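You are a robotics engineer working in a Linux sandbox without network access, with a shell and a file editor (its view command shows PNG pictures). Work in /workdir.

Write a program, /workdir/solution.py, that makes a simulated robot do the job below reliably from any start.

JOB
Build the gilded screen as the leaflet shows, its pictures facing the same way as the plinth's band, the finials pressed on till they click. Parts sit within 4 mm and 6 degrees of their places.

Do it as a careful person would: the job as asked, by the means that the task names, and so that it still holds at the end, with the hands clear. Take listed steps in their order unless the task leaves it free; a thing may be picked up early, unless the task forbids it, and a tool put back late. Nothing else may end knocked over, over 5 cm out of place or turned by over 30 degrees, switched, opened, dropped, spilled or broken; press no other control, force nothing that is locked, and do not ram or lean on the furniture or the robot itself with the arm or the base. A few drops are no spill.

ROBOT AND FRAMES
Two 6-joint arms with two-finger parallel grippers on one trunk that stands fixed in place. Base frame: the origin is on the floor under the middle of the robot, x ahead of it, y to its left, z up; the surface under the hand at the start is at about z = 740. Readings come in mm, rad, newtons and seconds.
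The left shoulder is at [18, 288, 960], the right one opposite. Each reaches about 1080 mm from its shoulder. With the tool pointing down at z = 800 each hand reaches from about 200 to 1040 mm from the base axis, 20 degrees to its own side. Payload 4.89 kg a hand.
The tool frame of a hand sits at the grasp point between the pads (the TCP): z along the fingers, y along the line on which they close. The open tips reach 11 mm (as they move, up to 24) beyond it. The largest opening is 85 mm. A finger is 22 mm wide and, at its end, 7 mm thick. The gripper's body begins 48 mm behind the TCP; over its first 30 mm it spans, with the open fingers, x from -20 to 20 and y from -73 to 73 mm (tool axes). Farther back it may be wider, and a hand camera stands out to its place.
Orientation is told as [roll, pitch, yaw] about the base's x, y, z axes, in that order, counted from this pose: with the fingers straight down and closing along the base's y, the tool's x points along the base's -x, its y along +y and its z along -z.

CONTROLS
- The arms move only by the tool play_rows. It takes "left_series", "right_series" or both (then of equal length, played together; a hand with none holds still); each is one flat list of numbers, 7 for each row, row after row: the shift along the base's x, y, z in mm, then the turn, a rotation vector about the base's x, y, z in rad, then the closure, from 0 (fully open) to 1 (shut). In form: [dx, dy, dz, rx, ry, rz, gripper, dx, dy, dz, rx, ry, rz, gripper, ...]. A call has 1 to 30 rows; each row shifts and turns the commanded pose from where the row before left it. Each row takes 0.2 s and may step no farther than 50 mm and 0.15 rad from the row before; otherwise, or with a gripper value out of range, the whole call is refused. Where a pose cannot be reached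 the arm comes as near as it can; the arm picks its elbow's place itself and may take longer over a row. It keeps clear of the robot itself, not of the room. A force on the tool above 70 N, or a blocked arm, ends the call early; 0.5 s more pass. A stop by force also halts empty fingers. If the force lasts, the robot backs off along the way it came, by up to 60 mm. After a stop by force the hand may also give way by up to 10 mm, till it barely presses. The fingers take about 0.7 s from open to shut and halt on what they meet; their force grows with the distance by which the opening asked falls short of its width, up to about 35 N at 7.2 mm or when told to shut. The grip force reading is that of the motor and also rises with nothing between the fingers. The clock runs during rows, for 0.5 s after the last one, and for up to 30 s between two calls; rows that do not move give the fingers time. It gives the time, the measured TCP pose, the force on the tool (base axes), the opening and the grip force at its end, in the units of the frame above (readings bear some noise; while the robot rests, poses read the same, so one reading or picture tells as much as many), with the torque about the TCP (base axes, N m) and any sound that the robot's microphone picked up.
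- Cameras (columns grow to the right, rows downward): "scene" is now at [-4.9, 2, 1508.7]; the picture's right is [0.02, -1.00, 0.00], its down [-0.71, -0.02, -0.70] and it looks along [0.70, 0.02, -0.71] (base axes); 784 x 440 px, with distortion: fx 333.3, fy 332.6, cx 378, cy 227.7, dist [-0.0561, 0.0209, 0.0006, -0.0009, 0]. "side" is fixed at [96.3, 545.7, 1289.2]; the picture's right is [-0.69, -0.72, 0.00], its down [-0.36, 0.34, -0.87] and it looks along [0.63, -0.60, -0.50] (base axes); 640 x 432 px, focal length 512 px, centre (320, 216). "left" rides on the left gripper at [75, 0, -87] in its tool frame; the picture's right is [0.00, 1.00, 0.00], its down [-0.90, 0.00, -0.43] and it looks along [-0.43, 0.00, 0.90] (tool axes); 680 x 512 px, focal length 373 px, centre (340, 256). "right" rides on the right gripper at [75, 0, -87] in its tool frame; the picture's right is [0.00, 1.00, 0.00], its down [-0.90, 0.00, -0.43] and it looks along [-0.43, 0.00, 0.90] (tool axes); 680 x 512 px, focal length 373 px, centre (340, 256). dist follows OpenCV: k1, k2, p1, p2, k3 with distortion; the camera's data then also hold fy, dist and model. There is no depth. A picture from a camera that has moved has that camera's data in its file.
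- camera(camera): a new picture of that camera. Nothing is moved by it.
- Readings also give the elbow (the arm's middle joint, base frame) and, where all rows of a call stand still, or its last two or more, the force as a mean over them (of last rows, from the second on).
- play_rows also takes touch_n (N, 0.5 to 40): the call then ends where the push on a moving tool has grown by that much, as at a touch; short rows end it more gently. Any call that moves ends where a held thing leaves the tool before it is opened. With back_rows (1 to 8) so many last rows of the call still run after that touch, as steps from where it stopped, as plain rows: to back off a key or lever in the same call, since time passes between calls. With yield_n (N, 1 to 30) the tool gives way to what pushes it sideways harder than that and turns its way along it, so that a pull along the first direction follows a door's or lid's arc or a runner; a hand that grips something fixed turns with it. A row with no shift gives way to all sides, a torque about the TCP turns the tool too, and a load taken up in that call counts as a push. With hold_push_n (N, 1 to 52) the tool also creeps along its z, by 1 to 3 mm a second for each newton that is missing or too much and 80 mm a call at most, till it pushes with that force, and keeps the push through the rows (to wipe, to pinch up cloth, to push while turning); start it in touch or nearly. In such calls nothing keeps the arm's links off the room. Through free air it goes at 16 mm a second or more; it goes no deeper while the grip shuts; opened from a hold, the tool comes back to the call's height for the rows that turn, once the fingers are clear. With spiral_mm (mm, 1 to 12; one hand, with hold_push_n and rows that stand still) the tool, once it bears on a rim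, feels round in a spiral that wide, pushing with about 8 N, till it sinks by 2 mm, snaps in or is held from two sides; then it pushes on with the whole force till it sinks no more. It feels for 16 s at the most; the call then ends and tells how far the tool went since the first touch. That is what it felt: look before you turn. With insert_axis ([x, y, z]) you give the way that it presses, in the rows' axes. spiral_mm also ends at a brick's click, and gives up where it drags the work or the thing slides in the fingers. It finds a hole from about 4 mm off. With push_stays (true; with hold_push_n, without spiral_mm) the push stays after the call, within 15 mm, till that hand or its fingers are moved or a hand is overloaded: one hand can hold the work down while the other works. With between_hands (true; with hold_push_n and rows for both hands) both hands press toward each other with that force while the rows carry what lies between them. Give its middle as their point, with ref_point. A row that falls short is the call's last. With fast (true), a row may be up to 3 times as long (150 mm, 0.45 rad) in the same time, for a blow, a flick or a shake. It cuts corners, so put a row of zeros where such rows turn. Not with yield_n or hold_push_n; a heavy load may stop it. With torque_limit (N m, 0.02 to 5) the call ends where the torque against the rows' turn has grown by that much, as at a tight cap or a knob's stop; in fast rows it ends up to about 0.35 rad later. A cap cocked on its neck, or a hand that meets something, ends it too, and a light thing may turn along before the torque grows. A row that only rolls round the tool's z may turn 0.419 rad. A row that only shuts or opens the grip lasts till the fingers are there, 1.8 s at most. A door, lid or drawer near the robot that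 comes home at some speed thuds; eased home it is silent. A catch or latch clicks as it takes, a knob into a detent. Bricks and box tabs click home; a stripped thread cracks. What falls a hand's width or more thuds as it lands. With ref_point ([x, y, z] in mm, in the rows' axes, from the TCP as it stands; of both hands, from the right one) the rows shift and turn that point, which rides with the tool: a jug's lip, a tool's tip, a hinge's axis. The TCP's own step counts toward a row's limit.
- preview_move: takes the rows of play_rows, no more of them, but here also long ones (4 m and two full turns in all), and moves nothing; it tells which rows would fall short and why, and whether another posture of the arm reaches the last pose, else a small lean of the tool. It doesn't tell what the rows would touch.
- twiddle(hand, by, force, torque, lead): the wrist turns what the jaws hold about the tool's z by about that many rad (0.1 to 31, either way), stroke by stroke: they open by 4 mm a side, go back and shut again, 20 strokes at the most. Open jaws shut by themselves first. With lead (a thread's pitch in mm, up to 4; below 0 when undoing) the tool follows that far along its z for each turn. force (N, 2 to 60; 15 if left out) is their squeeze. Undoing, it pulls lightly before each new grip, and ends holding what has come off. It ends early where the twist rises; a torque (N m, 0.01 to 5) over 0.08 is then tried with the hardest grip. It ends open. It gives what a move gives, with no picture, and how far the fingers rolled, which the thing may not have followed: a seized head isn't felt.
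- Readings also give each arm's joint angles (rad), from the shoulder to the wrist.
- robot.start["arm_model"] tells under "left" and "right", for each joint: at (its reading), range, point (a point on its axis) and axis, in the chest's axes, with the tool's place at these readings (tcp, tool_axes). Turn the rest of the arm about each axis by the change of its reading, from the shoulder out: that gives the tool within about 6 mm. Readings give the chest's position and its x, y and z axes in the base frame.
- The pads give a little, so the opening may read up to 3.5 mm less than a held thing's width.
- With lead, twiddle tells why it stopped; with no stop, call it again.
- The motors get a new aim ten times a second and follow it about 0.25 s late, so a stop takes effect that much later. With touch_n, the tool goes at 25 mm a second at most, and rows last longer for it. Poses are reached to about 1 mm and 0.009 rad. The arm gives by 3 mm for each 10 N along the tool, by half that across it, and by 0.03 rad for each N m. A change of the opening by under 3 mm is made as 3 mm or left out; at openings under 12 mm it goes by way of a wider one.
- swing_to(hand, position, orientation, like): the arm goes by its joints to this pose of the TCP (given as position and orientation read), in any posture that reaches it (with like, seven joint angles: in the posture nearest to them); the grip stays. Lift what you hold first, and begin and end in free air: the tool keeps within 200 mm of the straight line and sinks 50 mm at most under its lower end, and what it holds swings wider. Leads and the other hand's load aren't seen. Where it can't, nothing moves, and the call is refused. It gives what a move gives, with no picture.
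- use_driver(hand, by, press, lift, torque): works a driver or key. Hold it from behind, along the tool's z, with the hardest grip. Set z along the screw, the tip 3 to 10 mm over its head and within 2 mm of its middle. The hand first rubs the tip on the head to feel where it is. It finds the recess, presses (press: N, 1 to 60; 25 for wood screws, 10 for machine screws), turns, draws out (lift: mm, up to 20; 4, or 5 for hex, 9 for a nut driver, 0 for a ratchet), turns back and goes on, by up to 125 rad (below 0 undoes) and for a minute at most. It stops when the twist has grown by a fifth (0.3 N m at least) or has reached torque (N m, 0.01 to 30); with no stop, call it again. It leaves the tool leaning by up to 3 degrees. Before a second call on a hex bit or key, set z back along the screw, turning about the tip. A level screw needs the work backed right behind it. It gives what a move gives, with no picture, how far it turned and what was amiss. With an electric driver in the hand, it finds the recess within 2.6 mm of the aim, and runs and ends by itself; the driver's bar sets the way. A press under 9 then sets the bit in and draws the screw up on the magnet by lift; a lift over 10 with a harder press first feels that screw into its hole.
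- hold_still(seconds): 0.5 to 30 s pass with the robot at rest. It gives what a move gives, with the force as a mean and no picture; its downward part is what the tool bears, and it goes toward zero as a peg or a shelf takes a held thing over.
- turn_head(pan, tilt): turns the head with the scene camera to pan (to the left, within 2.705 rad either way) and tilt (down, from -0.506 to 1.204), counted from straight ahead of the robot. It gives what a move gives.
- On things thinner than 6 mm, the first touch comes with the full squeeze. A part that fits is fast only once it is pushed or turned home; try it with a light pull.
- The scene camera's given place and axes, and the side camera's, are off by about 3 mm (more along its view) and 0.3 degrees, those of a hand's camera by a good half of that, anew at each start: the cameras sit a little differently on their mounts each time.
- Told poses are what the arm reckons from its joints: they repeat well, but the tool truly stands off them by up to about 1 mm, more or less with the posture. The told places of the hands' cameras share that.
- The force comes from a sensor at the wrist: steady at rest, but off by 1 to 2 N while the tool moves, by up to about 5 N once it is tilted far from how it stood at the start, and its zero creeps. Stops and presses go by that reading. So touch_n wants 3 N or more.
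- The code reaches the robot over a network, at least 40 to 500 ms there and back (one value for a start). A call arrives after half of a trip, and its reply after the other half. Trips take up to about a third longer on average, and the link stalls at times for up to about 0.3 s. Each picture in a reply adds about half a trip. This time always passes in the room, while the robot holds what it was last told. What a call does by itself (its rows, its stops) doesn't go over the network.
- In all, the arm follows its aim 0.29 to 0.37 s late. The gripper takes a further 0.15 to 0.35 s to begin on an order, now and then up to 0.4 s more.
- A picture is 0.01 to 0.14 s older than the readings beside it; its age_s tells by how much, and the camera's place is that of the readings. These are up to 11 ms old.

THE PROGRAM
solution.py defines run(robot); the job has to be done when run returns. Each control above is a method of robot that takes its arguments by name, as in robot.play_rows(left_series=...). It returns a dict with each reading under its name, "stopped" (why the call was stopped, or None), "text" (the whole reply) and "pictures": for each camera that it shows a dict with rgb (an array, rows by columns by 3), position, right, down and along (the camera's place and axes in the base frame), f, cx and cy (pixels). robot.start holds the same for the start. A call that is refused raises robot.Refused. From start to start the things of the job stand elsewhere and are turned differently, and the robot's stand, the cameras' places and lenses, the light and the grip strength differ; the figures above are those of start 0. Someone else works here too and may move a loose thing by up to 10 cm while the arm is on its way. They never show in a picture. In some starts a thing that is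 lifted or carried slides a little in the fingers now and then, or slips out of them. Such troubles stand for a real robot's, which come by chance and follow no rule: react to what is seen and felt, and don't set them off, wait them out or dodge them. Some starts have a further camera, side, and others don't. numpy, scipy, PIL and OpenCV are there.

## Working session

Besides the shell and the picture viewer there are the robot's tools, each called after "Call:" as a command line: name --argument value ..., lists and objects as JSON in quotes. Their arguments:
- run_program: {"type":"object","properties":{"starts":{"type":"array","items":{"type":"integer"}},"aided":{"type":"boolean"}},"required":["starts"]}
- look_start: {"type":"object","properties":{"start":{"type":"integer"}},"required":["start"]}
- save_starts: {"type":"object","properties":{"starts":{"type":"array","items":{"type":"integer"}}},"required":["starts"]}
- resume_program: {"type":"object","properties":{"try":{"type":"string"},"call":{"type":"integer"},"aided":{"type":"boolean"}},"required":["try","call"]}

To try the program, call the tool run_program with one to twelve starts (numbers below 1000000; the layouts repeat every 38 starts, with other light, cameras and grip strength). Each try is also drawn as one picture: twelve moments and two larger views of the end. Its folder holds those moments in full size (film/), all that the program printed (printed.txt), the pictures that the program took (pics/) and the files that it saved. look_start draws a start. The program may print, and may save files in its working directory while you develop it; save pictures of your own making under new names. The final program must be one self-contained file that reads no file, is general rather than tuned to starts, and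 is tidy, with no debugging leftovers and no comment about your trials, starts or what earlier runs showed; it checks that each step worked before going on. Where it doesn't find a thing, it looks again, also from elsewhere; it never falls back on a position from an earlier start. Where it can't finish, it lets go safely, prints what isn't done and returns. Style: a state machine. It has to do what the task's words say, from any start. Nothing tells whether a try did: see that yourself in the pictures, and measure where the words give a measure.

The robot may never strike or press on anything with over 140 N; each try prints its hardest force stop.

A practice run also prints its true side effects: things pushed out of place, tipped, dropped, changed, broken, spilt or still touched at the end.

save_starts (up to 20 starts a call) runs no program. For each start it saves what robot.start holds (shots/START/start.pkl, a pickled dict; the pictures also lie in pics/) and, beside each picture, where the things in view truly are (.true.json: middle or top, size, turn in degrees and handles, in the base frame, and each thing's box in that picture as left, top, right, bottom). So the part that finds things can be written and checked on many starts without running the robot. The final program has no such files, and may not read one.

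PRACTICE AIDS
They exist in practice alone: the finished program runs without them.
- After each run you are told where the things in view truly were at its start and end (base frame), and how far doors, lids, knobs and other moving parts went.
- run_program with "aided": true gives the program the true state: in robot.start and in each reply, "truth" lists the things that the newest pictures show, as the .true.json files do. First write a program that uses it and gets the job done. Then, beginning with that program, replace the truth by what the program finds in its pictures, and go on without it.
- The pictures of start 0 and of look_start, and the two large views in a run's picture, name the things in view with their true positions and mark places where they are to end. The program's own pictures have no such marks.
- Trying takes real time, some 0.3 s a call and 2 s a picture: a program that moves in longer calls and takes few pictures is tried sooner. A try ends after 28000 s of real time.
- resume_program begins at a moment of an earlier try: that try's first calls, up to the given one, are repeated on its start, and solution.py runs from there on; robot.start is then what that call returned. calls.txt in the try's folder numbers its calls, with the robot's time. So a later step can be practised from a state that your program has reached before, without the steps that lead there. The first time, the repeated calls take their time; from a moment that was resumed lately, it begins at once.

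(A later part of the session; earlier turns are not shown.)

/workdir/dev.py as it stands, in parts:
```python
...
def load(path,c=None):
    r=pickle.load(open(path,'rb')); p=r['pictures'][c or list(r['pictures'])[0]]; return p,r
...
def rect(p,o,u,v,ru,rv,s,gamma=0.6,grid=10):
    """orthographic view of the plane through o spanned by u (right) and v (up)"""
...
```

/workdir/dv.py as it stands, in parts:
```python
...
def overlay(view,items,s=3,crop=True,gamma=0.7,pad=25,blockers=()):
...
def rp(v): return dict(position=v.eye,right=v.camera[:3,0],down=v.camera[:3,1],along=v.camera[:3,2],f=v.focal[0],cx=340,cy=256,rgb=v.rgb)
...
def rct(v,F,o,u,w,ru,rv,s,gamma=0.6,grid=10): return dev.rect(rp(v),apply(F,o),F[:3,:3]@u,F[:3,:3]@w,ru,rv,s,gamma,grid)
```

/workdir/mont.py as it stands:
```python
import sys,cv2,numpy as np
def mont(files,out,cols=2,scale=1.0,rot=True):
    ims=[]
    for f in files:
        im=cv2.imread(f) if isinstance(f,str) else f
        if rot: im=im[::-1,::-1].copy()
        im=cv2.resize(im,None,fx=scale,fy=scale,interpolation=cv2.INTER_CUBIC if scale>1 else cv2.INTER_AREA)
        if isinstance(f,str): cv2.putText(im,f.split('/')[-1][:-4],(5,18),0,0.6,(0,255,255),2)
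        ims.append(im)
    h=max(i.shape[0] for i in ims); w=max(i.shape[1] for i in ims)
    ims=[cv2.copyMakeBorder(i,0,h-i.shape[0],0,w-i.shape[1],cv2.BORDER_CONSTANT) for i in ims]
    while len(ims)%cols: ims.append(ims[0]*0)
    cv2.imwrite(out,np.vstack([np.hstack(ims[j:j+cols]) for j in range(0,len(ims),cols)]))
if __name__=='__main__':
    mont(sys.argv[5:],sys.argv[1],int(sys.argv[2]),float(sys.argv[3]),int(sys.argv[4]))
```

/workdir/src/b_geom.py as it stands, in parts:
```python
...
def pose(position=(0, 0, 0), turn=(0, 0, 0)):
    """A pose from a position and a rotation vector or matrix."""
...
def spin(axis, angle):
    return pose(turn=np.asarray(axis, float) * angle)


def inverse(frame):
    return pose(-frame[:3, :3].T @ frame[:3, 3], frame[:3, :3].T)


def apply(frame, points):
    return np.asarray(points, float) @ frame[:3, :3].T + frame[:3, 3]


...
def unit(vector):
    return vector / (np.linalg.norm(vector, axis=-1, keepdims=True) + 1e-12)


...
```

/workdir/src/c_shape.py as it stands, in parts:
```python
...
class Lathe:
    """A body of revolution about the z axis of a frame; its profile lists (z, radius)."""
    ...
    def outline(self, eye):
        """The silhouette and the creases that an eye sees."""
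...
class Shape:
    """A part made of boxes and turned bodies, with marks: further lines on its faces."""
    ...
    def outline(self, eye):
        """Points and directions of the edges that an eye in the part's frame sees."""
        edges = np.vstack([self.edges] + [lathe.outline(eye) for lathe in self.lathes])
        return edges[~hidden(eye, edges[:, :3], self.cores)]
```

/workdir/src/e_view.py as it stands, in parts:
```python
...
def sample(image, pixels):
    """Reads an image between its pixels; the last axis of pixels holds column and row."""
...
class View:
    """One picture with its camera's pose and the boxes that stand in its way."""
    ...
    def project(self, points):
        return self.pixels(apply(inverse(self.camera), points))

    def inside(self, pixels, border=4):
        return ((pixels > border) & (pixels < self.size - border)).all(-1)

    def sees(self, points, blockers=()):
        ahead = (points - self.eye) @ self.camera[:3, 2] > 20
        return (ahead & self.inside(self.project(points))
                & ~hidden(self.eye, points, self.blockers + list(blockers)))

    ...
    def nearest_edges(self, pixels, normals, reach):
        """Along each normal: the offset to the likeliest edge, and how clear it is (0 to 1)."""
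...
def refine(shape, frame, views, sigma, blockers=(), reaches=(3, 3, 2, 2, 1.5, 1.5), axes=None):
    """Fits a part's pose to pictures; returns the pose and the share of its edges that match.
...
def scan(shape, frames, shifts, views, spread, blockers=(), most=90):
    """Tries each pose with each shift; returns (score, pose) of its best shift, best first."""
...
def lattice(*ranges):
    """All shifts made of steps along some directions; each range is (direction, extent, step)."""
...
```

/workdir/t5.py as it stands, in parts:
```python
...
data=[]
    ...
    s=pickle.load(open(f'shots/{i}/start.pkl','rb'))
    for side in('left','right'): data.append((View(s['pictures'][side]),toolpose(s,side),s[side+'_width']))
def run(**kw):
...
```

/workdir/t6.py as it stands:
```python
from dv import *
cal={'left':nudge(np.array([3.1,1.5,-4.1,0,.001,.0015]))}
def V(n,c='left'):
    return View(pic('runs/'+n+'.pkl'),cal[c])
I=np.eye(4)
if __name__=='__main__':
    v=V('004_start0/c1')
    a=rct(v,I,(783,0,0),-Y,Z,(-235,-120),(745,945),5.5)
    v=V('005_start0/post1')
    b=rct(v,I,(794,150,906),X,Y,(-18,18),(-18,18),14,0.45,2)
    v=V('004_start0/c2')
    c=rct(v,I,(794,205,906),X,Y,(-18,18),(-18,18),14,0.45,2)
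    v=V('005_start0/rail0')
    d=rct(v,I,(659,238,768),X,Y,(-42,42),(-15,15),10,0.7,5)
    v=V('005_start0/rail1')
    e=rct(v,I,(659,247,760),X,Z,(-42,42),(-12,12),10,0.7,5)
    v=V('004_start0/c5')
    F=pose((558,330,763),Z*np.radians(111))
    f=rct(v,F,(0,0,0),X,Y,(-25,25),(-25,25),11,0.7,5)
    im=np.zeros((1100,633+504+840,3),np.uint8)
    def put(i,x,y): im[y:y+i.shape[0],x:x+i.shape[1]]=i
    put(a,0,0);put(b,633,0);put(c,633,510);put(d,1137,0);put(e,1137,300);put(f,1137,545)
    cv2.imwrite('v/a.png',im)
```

View /workdir/v/a.png

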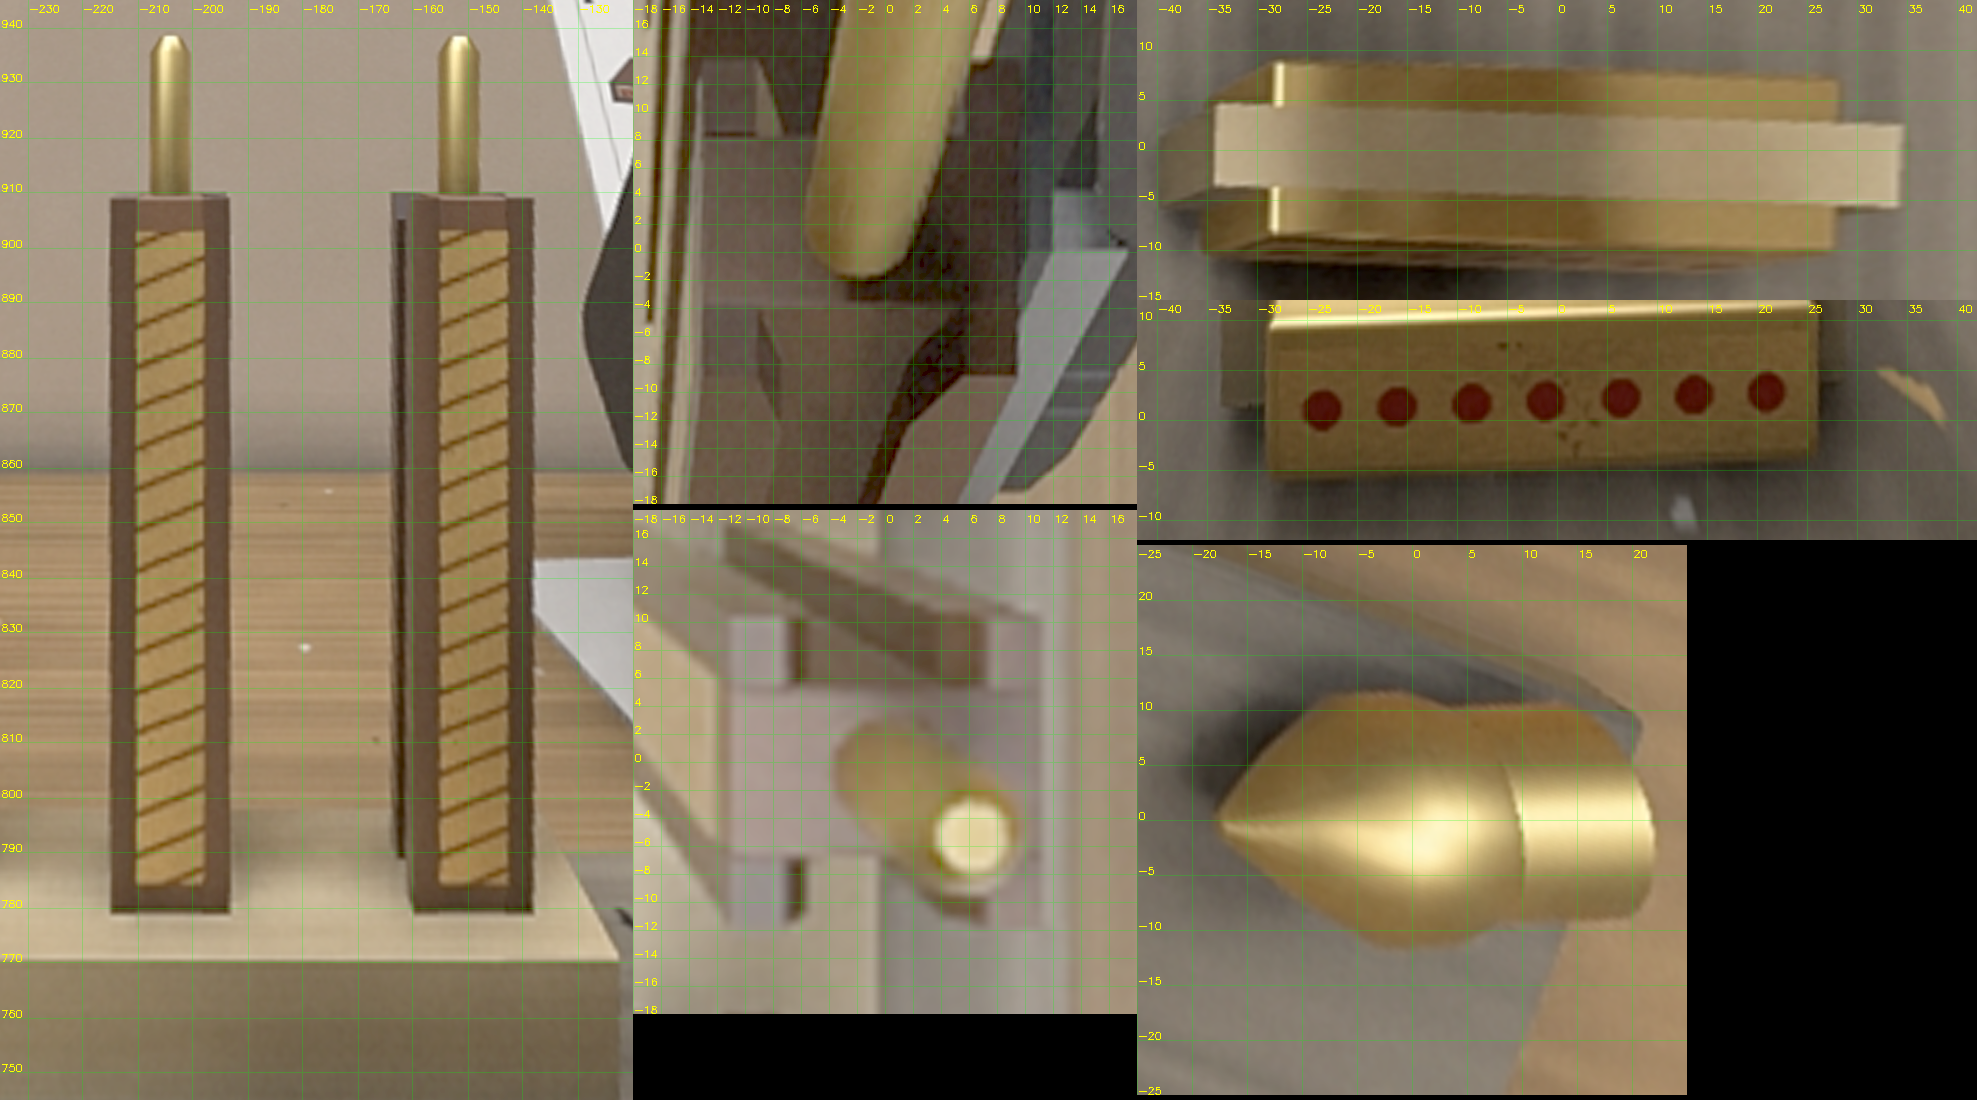

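```bash
cd /workdir; cat > t7.py <<'E'
from t6 import *
def fin(pr): return Shape(lathes=[Lathe([(0,0)]+pr+[(35,0)],pose((0,0,-17.5)))])
prof=[(0,9),(12,9),(15,10),(19,10.5),(22,9.9),(26,7.8),(30,4.8)]
views=[V(n) for n in ['004_start0/c5','004_start0/c0','004_start0/c1','004_start0/c4','004_start0/c2','005_start0/rail0','005_start0/rail1','005_start0/p1','005_start0/p3','005_start0/p5','005_start0/post1','005_start0/p4','004_start0/c3','005_start0/leaf1']]
sh=fin(prof); out=[]
R=[]
for c in [(558,330,763),(598,185,763),(515,25,751),(803,95,763)]:
    frames=[pose(c)@spin(Z,a)@spin(Y,np.radians(85)) for a in np.arange(24)*np.pi/12]
    vs=[v for v in views if v.sees(np.array([c],float))[0]]
    r=scan(sh,frames,lattice((X,30,2),(Y,30,2)),vs,2)
    f,q=refine(sh,r[0][1],vs,[5,5,5,.2,.2,.2],reaches=(5,4,3,3,2,2,1.5)); print(np.round(f[:3,3],1),np.round(f[:3,2],2),round(r[0][0],2),round(q,2),len(vs))
    for v in vs:
        f2,q=refine(sh,f,[v],[1,1,.3,.02,.02,.05])
        if q<0.45: continue
        if len(out)<12: out.append(cv2.resize(overlay(v,[(sh,f2)],6,pad=8),(400,400)))
        p,n=v.outline(sh,f2); px=v.project(apply(f2,p))
        rad=unit(p*(1,1,0)); s=((v.project(apply(f2,p+rad))-px)*n).sum(1)
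        o,cl=v.nearest_edges(px,n,3)
        for a,b,c_,d in zip(p,o,cl,s):
            if abs(d)>1 and c_>.5: R.append((a[2]+17.5,np.hypot(*a[:2])+b/d))
R=np.array(R)
for z in np.unique(np.round(R[:,0],1)):
    m=np.abs(R[:,0]-z)<.06; print(z,round(np.median(R[m,1]),2),m.sum(),end=' | ')
mont(out,'v/a.png',4,1,False)
E
python3 t7.py
```

```text
[558.2 329.5 762. ] [ 0.39 -0.92  0.03] 0.49 0.45 2
[590.  199.5 764.2] [ 0.59 -0.8   0.1 ] 0.69 0.51 7
[522.9  17.5 751.9] [ 0.99 -0.1   0.09] 0.68 0.46 4
[800.1  83.9 764.5] [ 0.45 -0.88  0.13] 0.61 0.44 12
0.0 8.82 90 | 0.8 8.81 33 | 2.2 8.81 33 | 3.8 8.78 34 | 5.2 8.85 34 | 6.8 8.89 33 | 8.2 8.86 32 | 9.8 8.86 33 | 11.2 8.92 33 | 12.0 9.22 17 | 12.8 9.2 33 | 14.2 9.73 33 | 15.0 10.05 11 | 15.7 10.05 33 | 17.0 10.2 33 | 18.3 10.25 33 | 19.0 10.27 14 | 19.8 10.16 35 | 21.2 10.0 35 | 22.0 9.79 18 | 22.7 9.49 33 | 24.0 8.78 33 | 25.3 7.93 34 | 26.0 7.62 12 | 26.7 7.05 29 | 28.0 6.16 29 | 29.3 5.2 29 | 30.0 4.57 7 | 30.5 4.23 25 | 31.5 3.4 25 | 32.5 2.55 25 | 33.5 1.57 25 | 34.5 0.46 25 | 
```

View /workdir/v/a.png

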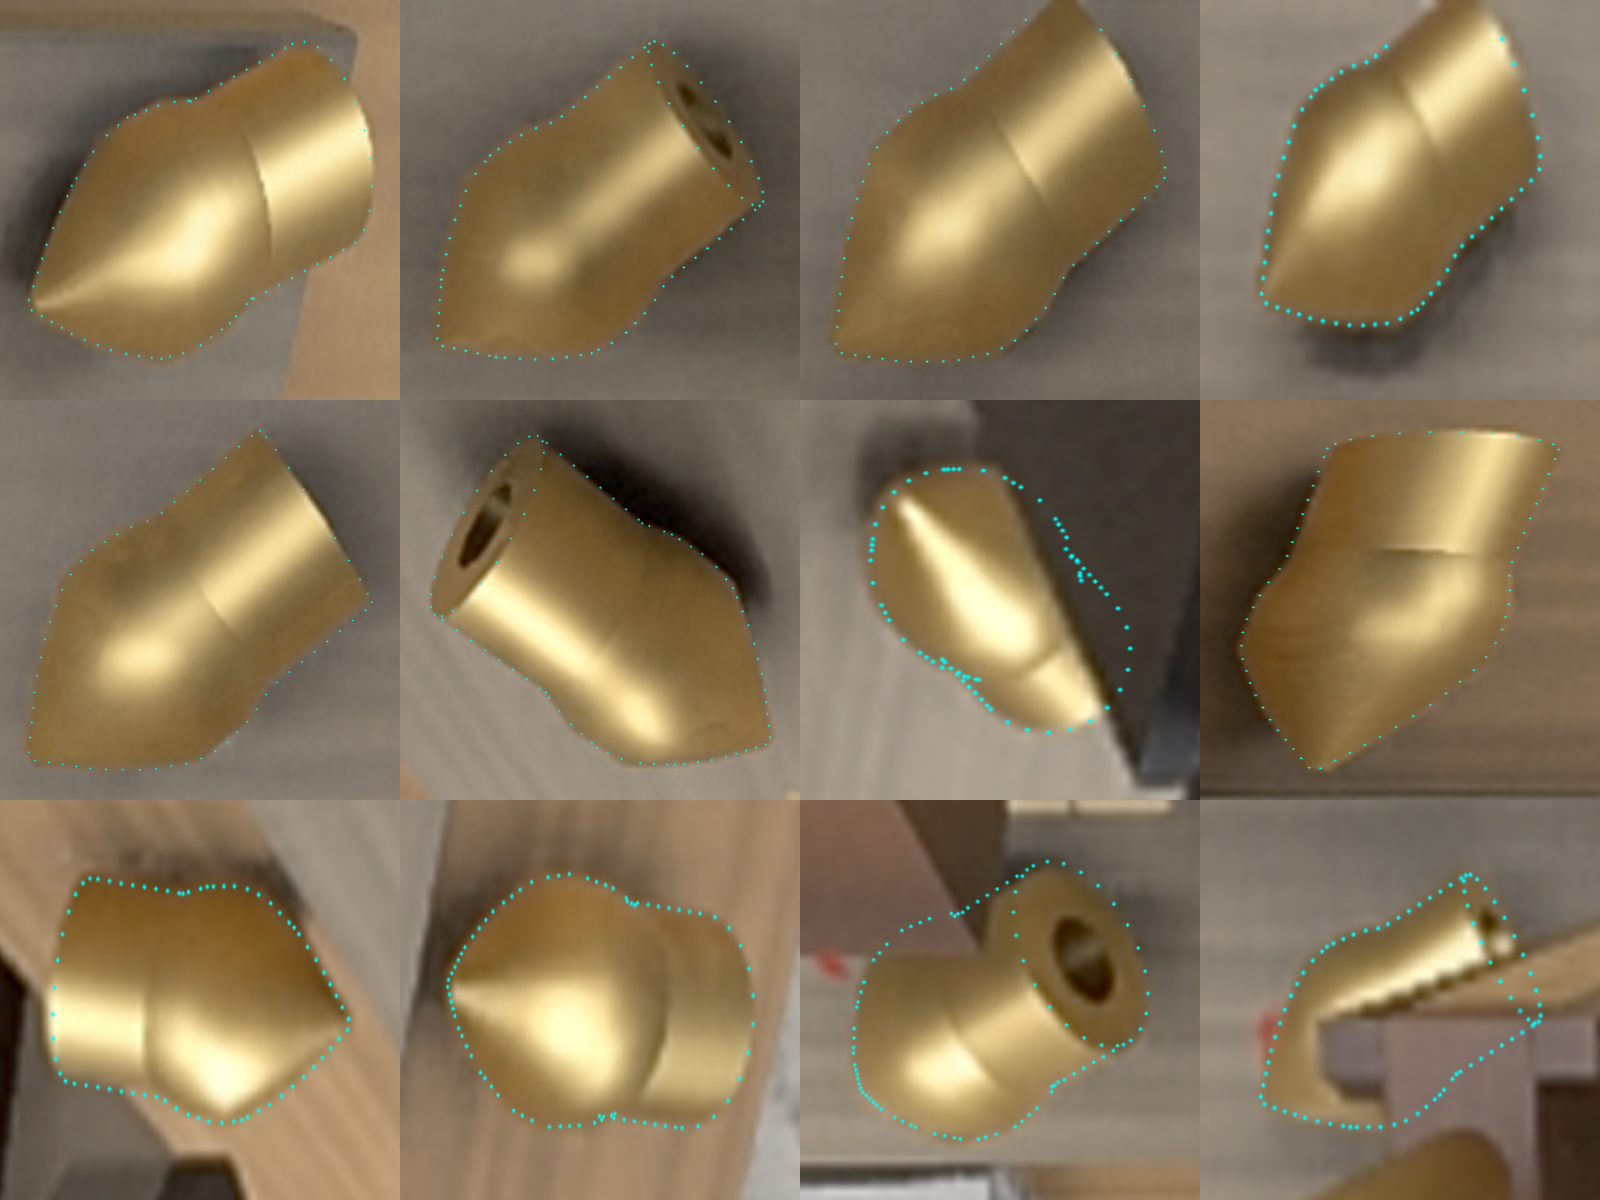

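```bash
cd /workdir; cat > t8.py <<'E'
from t6 import *
import t5
t5.data[:]=t5.data[1:2]; t5.run(); v=t5.data[0][0]; cal['right']=inverse(v.told)@v.camera
v=V('004_start0/d1','right')
a=rct(v,I,(635,-390,0),-Y,Z,(-35,35),(745,830),7,0.7,5)
b=rct(v,I,(695,-290,0),-Y,Z,(-45,45),(745,830),7,0.7,5)
v=V('004_start0/d0','right')
c=rct(v,I,(699,-290,767),-Y,X,(-45,45),(-25,25),7,0.7,5)
v=V('004_start0/c4')
F=pose((568,-164,770),Z*np.radians(-97))
d=rct(v,F,(0,0,0),X,Y,(-150,50),(-20,20),9.5,0.6,5)
v=View(pickle.load(open('shots/0/start.pkl','rb'))['pictures']['left'],cal['left'])
e=rct(v,I,(713,-45,752),-Y,X,(-560,200),(-250,260),1.25,0.7,50)
v=View(pickle.load(open('shots/0/start.pkl','rb'))['pictures']['right'],cal['right'])
f=rct(v,I,(713,-45,752),-Y,X,(-200,560),(-250,260),1.25,0.7,50)
im=np.zeros((595+380+640,1900,3),np.uint8)
def put(i,x,y): im[y:y+i.shape[0],x:x+i.shape[1]]=i
put(a,0,0);put(b,490,0);put(c,1120,0);put(d,0,595);put(e,0,975);put(f,950,975)
cv2.imwrite('v/a.png',im)
E
python3 t8.py
```

```text
{} mean [ 6.030e-02 -9.193e-01  1.634e-01 -1.000e-04 -3.000e-04 -1.300e-03] sd [0. 0. 0. 0. 0. 0.] q [0.81 0.81 0.81]
{'far': ([-0.02, 0.99], 0.0), 'tip': ([0.08, 0.98], 0.0), 'a': ([0.36, 0.99], 0.0), 'b': ([-0.13, 0.99], 0.0), 'corner': ([-1.6, 0.96], 0.0), 'top': ([-0.2, 0.8], 0.0), 'top2': ([0.1, 0.97], 0.0)}
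[ 0.06  -0.919  0.163 -0.    -0.    -0.001]
```

View /workdir/v/a.png

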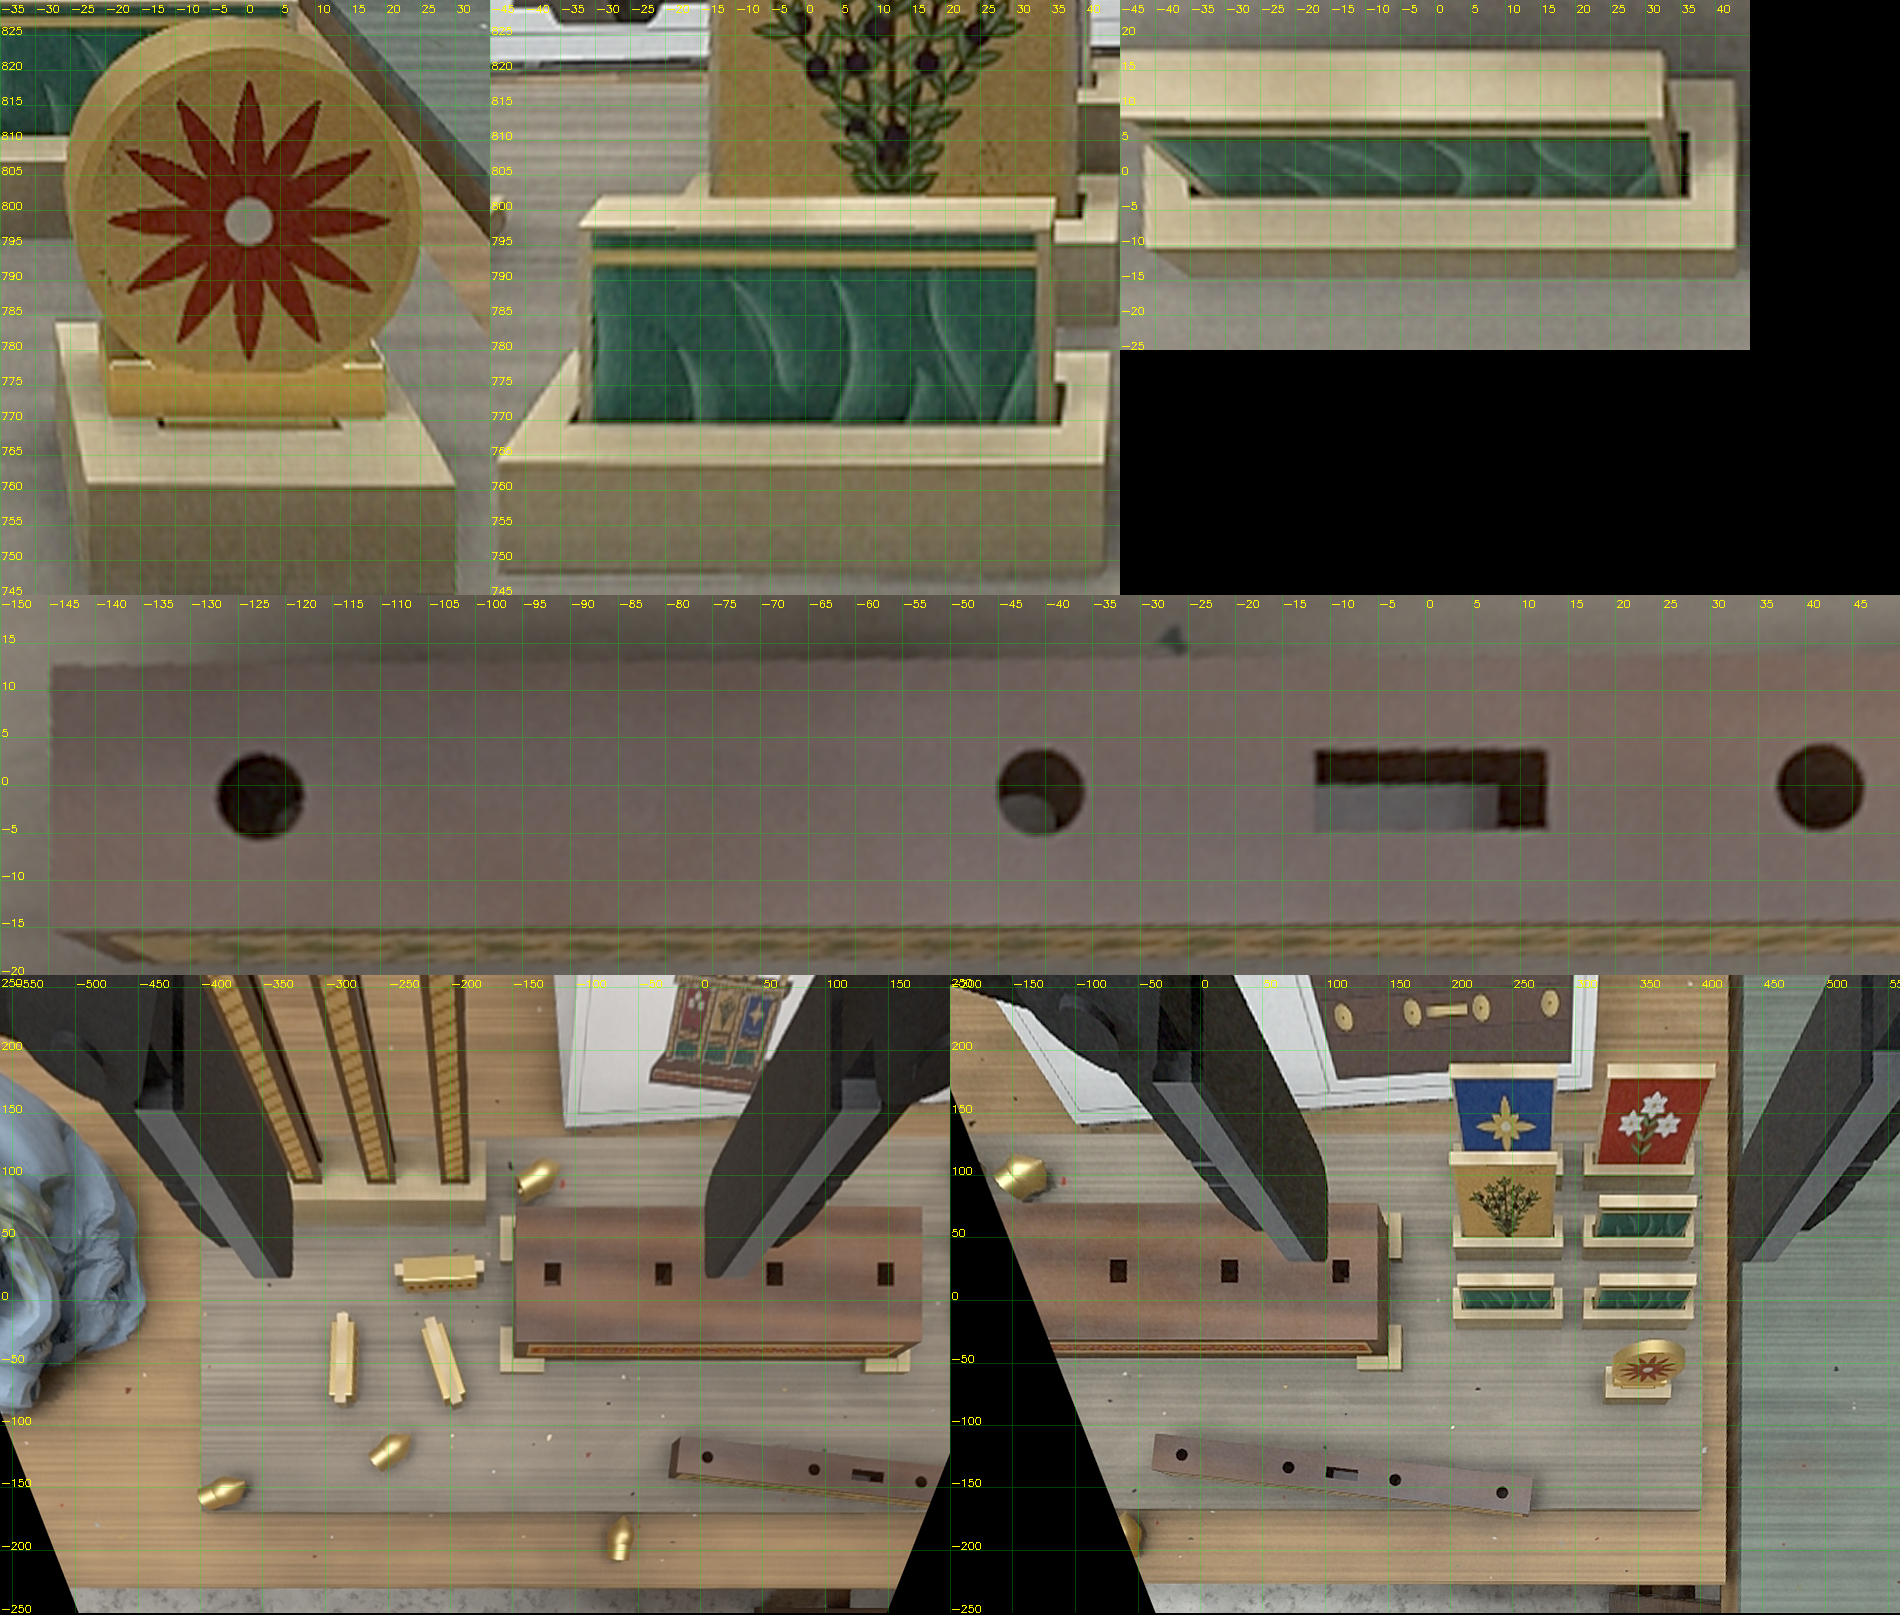

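```bash
cd /workdir; cat > t9.py <<'E'
from dv import *
def truth(i):
    seen={}
    for f in glob.glob(f'shots/{i}/pics/*.true.json'):
        for t in json.load(open(f))['things']: seen[(t['name'],tuple(t['centre']))]=t
    return list(seen.values())
if __name__=='__main__':
  S={}; leaf=[]
  for i in range(38):
    s=pickle.load(open(f'shots/{i}/start.pkl','rb')); T=truth(i)
    o=np.array([t for t in T if t['name']=='sun crest'][0]['centre'])-[639,-390,789]; P=o+[714,-45,782]
    for c in('left','right','scene'):
        v=View(s['pictures'][c])
        def col(pts):
            pts=np.array(pts,float).reshape(-1,3); px=v.project(pts); ok=v.inside(px)&((px[:,1]<300)|(abs(px[:,0]-340)<110)|(c=='scene'))&(px[:,1]<470)
            if ok.sum()==0: return None
            return np.median(np.stack([sample(v.gold,px[ok]),sample(v.red,px[ok]),sample(v.light,px[ok])],1),0)
        b=col(P+[-100,0,-30]+lattice((X,30,10),(Y,350,20)))
        if b is None: continue
        S.setdefault((c,'board'),[]).append(b)
        it={'table':P+[-205,0,-42]+lattice((Y,350,20)),'plinth':P+[-25,0,0]+lattice((Y,130,20)),'clamp':P+[[-56,140,-24],[-56,-140,-24]],'leaf':P+[[175,90,10]],'cloth':P+[[60,520,0]]}
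        for t in T:
            k=t['name']; ce=np.array(t['centre'])
            if k=='grooved post': it['pin']=ce+[0,0,75]
            elif 'panel' in k: it[k]=ce+[-4,0,8]+lattice((Y,24,8),(Z,4,4))
            elif k=='top beam': it[k]=ce+[0,0,9]+lattice((np.array([np.cos(np.radians(t['yaw'])),np.sin(np.radians(t['yaw'])),0]),100,20))
            else: it[k]=ce+lattice((X,6,3),(Y,6,3))
        for k,p in it.items():
            r=col(p)
            if r is not None: S.setdefault((c=='scene',k),[]).append(r-b)
    v=View(s['pictures']['scene']); 
    leaf.append(dev.rect(dict(rp(v),cx=v.centre[0],cy=v.centre[1]),P+[150,-45,-42],-Y,unit(np.array([.5,0,.87])),(-200,200),(0,300),0.6,1.0,1000))
  for k,v in sorted(S.items(),key=str):
    v=np.array(v); print(k,len(v),*[np.round(np.percentile(v[:,j],[3,25,50,75,97]),2) for j in range(3)])
  mont(leaf,'v/a.png',8,1,False)
E
python3 t9.py
```

```text
('left', 'board') 35 [0.04 0.06 0.08 0.09 0.11] [0.01 0.05 0.08 0.1  0.17] [4.62 4.73 4.85 4.91 4.98]
('right', 'board') 37 [0.03 0.05 0.07 0.09 0.12] [0.03 0.06 0.09 0.11 0.16] [4.64 4.74 4.83 4.9  5.06]
('scene', 'board') 38 [0.04 0.06 0.08 0.1  0.11] [0.04 0.07 0.09 0.11 0.14] [4.62 4.72 4.8  4.87 4.99]
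(False, 'acorn finial') 31 [0.26 0.29 0.31 0.32 0.33] [0.05 0.07 0.09 0.1  0.12] [-0.08  0.08  0.12  0.26  0.42]
(False, 'clamp') 71 [0.08 0.09 0.1  0.11 0.12] [0.03 0.05 0.06 0.07 0.08] [0.1  0.15 0.18 0.21 0.27]
(False, 'cloth') 13 [-0.06 -0.04 -0.04 -0.03  0.03] [-0.27 -0.26 -0.25 -0.24 -0.22] [-0.34 -0.17 -0.12  0.08  0.23]
(False, 'gilded rail') 30 [0.01 0.27 0.3  0.31 0.33] [-0.05  0.06  0.08  0.2   0.24] [-0.7  -0.14  0.31  0.5   0.68]
(False, 'leaf') 27 [-0.19 -0.05 -0.04  0.03  0.26] [-0.3  -0.08 -0.07  0.07  0.19] [-0.61 -0.41 -0.19  0.48  0.57]
(False, 'lily panel') 37 [-0.26 -0.12 -0.1  -0.1  -0.07] [0.03 0.05 0.06 0.12 0.28] [-0.45 -0.29 -0.15 -0.03  0.09]
(False, 'olive panel') 39 [0.18 0.27 0.32 0.34 0.36] [0.09 0.1  0.11 0.12 0.14] [-0.67 -0.49 -0.43 -0.34 -0.06]
(False, 'pin') 21 [0.06 0.38 0.4  0.42 0.44] [0.06 0.16 0.18 0.21 0.24] [-0.55 -0.48 -0.42 -0.37 -0.12]
(False, 'plinth') 67 [-0.14 -0.12 -0.12 -0.11 -0.08] [0.09 0.15 0.18 0.21 0.23] [-0.34 -0.25 -0.2  -0.15 -0.09]
(False, 'short green panel') 37 [0.1  0.27 0.38 0.51 0.53] [-0.52 -0.46 -0.29 -0.03  0.05] [-0.88 -0.78 -0.68 -0.52  0.  ]
(False, 'star panel') 38 [-0.29 -0.18 -0.1  -0.05  0.07] [-0.27 -0.04 -0.    0.02  0.06] [-0.54 -0.46 -0.34 -0.23 -0.13]
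(False, 'sun crest') 36 [-0.25 -0.07  0.06  0.18  0.27] [0.02 0.08 0.24 0.41 0.65] [-0.71 -0.45 -0.27  0.32  0.51]
(False, 'table') 45 [0.05 0.06 0.07 0.07 0.08] [0.13 0.14 0.15 0.15 0.15] [-0.15 -0.02  0.01  0.06  0.13]
(False, 'top beam') 61 [-0.16 -0.14 -0.13 -0.13 -0.12] [0.03 0.08 0.1  0.13 0.17] [-0.44 -0.29 -0.21 -0.15 -0.03]
(True, 'acorn finial') 38 [0.15 0.19 0.24 0.25 0.27] [0.02 0.04 0.06 0.09 0.15] [-0.39  0.02  0.15  0.22  0.37]
(True, 'clamp') 38 [0.06 0.07 0.08 0.09 0.13] [0.03 0.04 0.05 0.08 0.24] [-0.64 -0.09  0.03  0.11  0.22]
(True, 'cloth') 38 [0.01 0.06 0.09 0.16 0.22] [-0.26 -0.22 -0.22 -0.2  -0.18] [-0.4  -0.15 -0.07  0.01  0.13]
(True, 'gilded rail') 38 [-0.03  0.22  0.25  0.27  0.28] [0.03 0.11 0.13 0.19 0.24] [-0.81 -0.23 -0.04  0.09  0.21]
(True, 'leaf') 38 [-0.11 -0.06 -0.05 -0.    0.06] [-0.1  -0.08 -0.04  0.04  0.12] [-0.56 -0.41 -0.19  0.51  0.6 ]
(True, 'lily panel') 38 [-0.44 -0.29 -0.24 -0.21 -0.14] [0.04 0.19 0.24 0.36 0.53] [-1.06 -0.42 -0.23 -0.18 -0.12]
(True, 'olive panel') 38 [0.33 0.35 0.37 0.38 0.39] [0.08 0.11 0.12 0.13 0.15] [-0.71 -0.58 -0.55 -0.49 -0.32]
(True, 'pin') 38 [-0.08 -0.03  0.1   0.2   0.27] [-0.08 -0.    0.12  0.18  0.19] [-1.34 -0.52 -0.3  -0.09  0.31]
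(True, 'plinth') 38 [-0.12 -0.11 -0.1  -0.1  -0.1 ] [0.2  0.21 0.22 0.22 0.23] [-0.36 -0.29 -0.24 -0.22 -0.15]
(True, 'short green panel') 38 [0.11 0.36 0.45 0.49 0.53] [-0.47 -0.38 -0.31 -0.16 -0.  ] [-0.87 -0.78 -0.71 -0.61  0.17]
(True, 'star panel') 38 [-0.25 -0.21 -0.13 -0.1   0.01] [-0.36 -0.14 -0.08 -0.04  0.04] [-0.7  -0.54 -0.42 -0.32 -0.08]
(True, 'sun crest') 38 [-0.27 -0.17 -0.11  0.04  0.17] [0.37 0.49 0.53 0.57 0.63] [-0.72 -0.64 -0.6  -0.53 -0.35]
(True, 'table') 38 [0.07 0.07 0.08 0.08 0.09] [0.14 0.15 0.15 0.15 0.16] [-0.07  0.    0.05  0.08  0.12]
(True, 'top beam') 38 [-0.15 -0.14 -0.13 -0.11 -0.08] [0.03 0.14 0.15 0.16 0.18] [-0.44 -0.39 -0.35 -0.3  -0.04]
```

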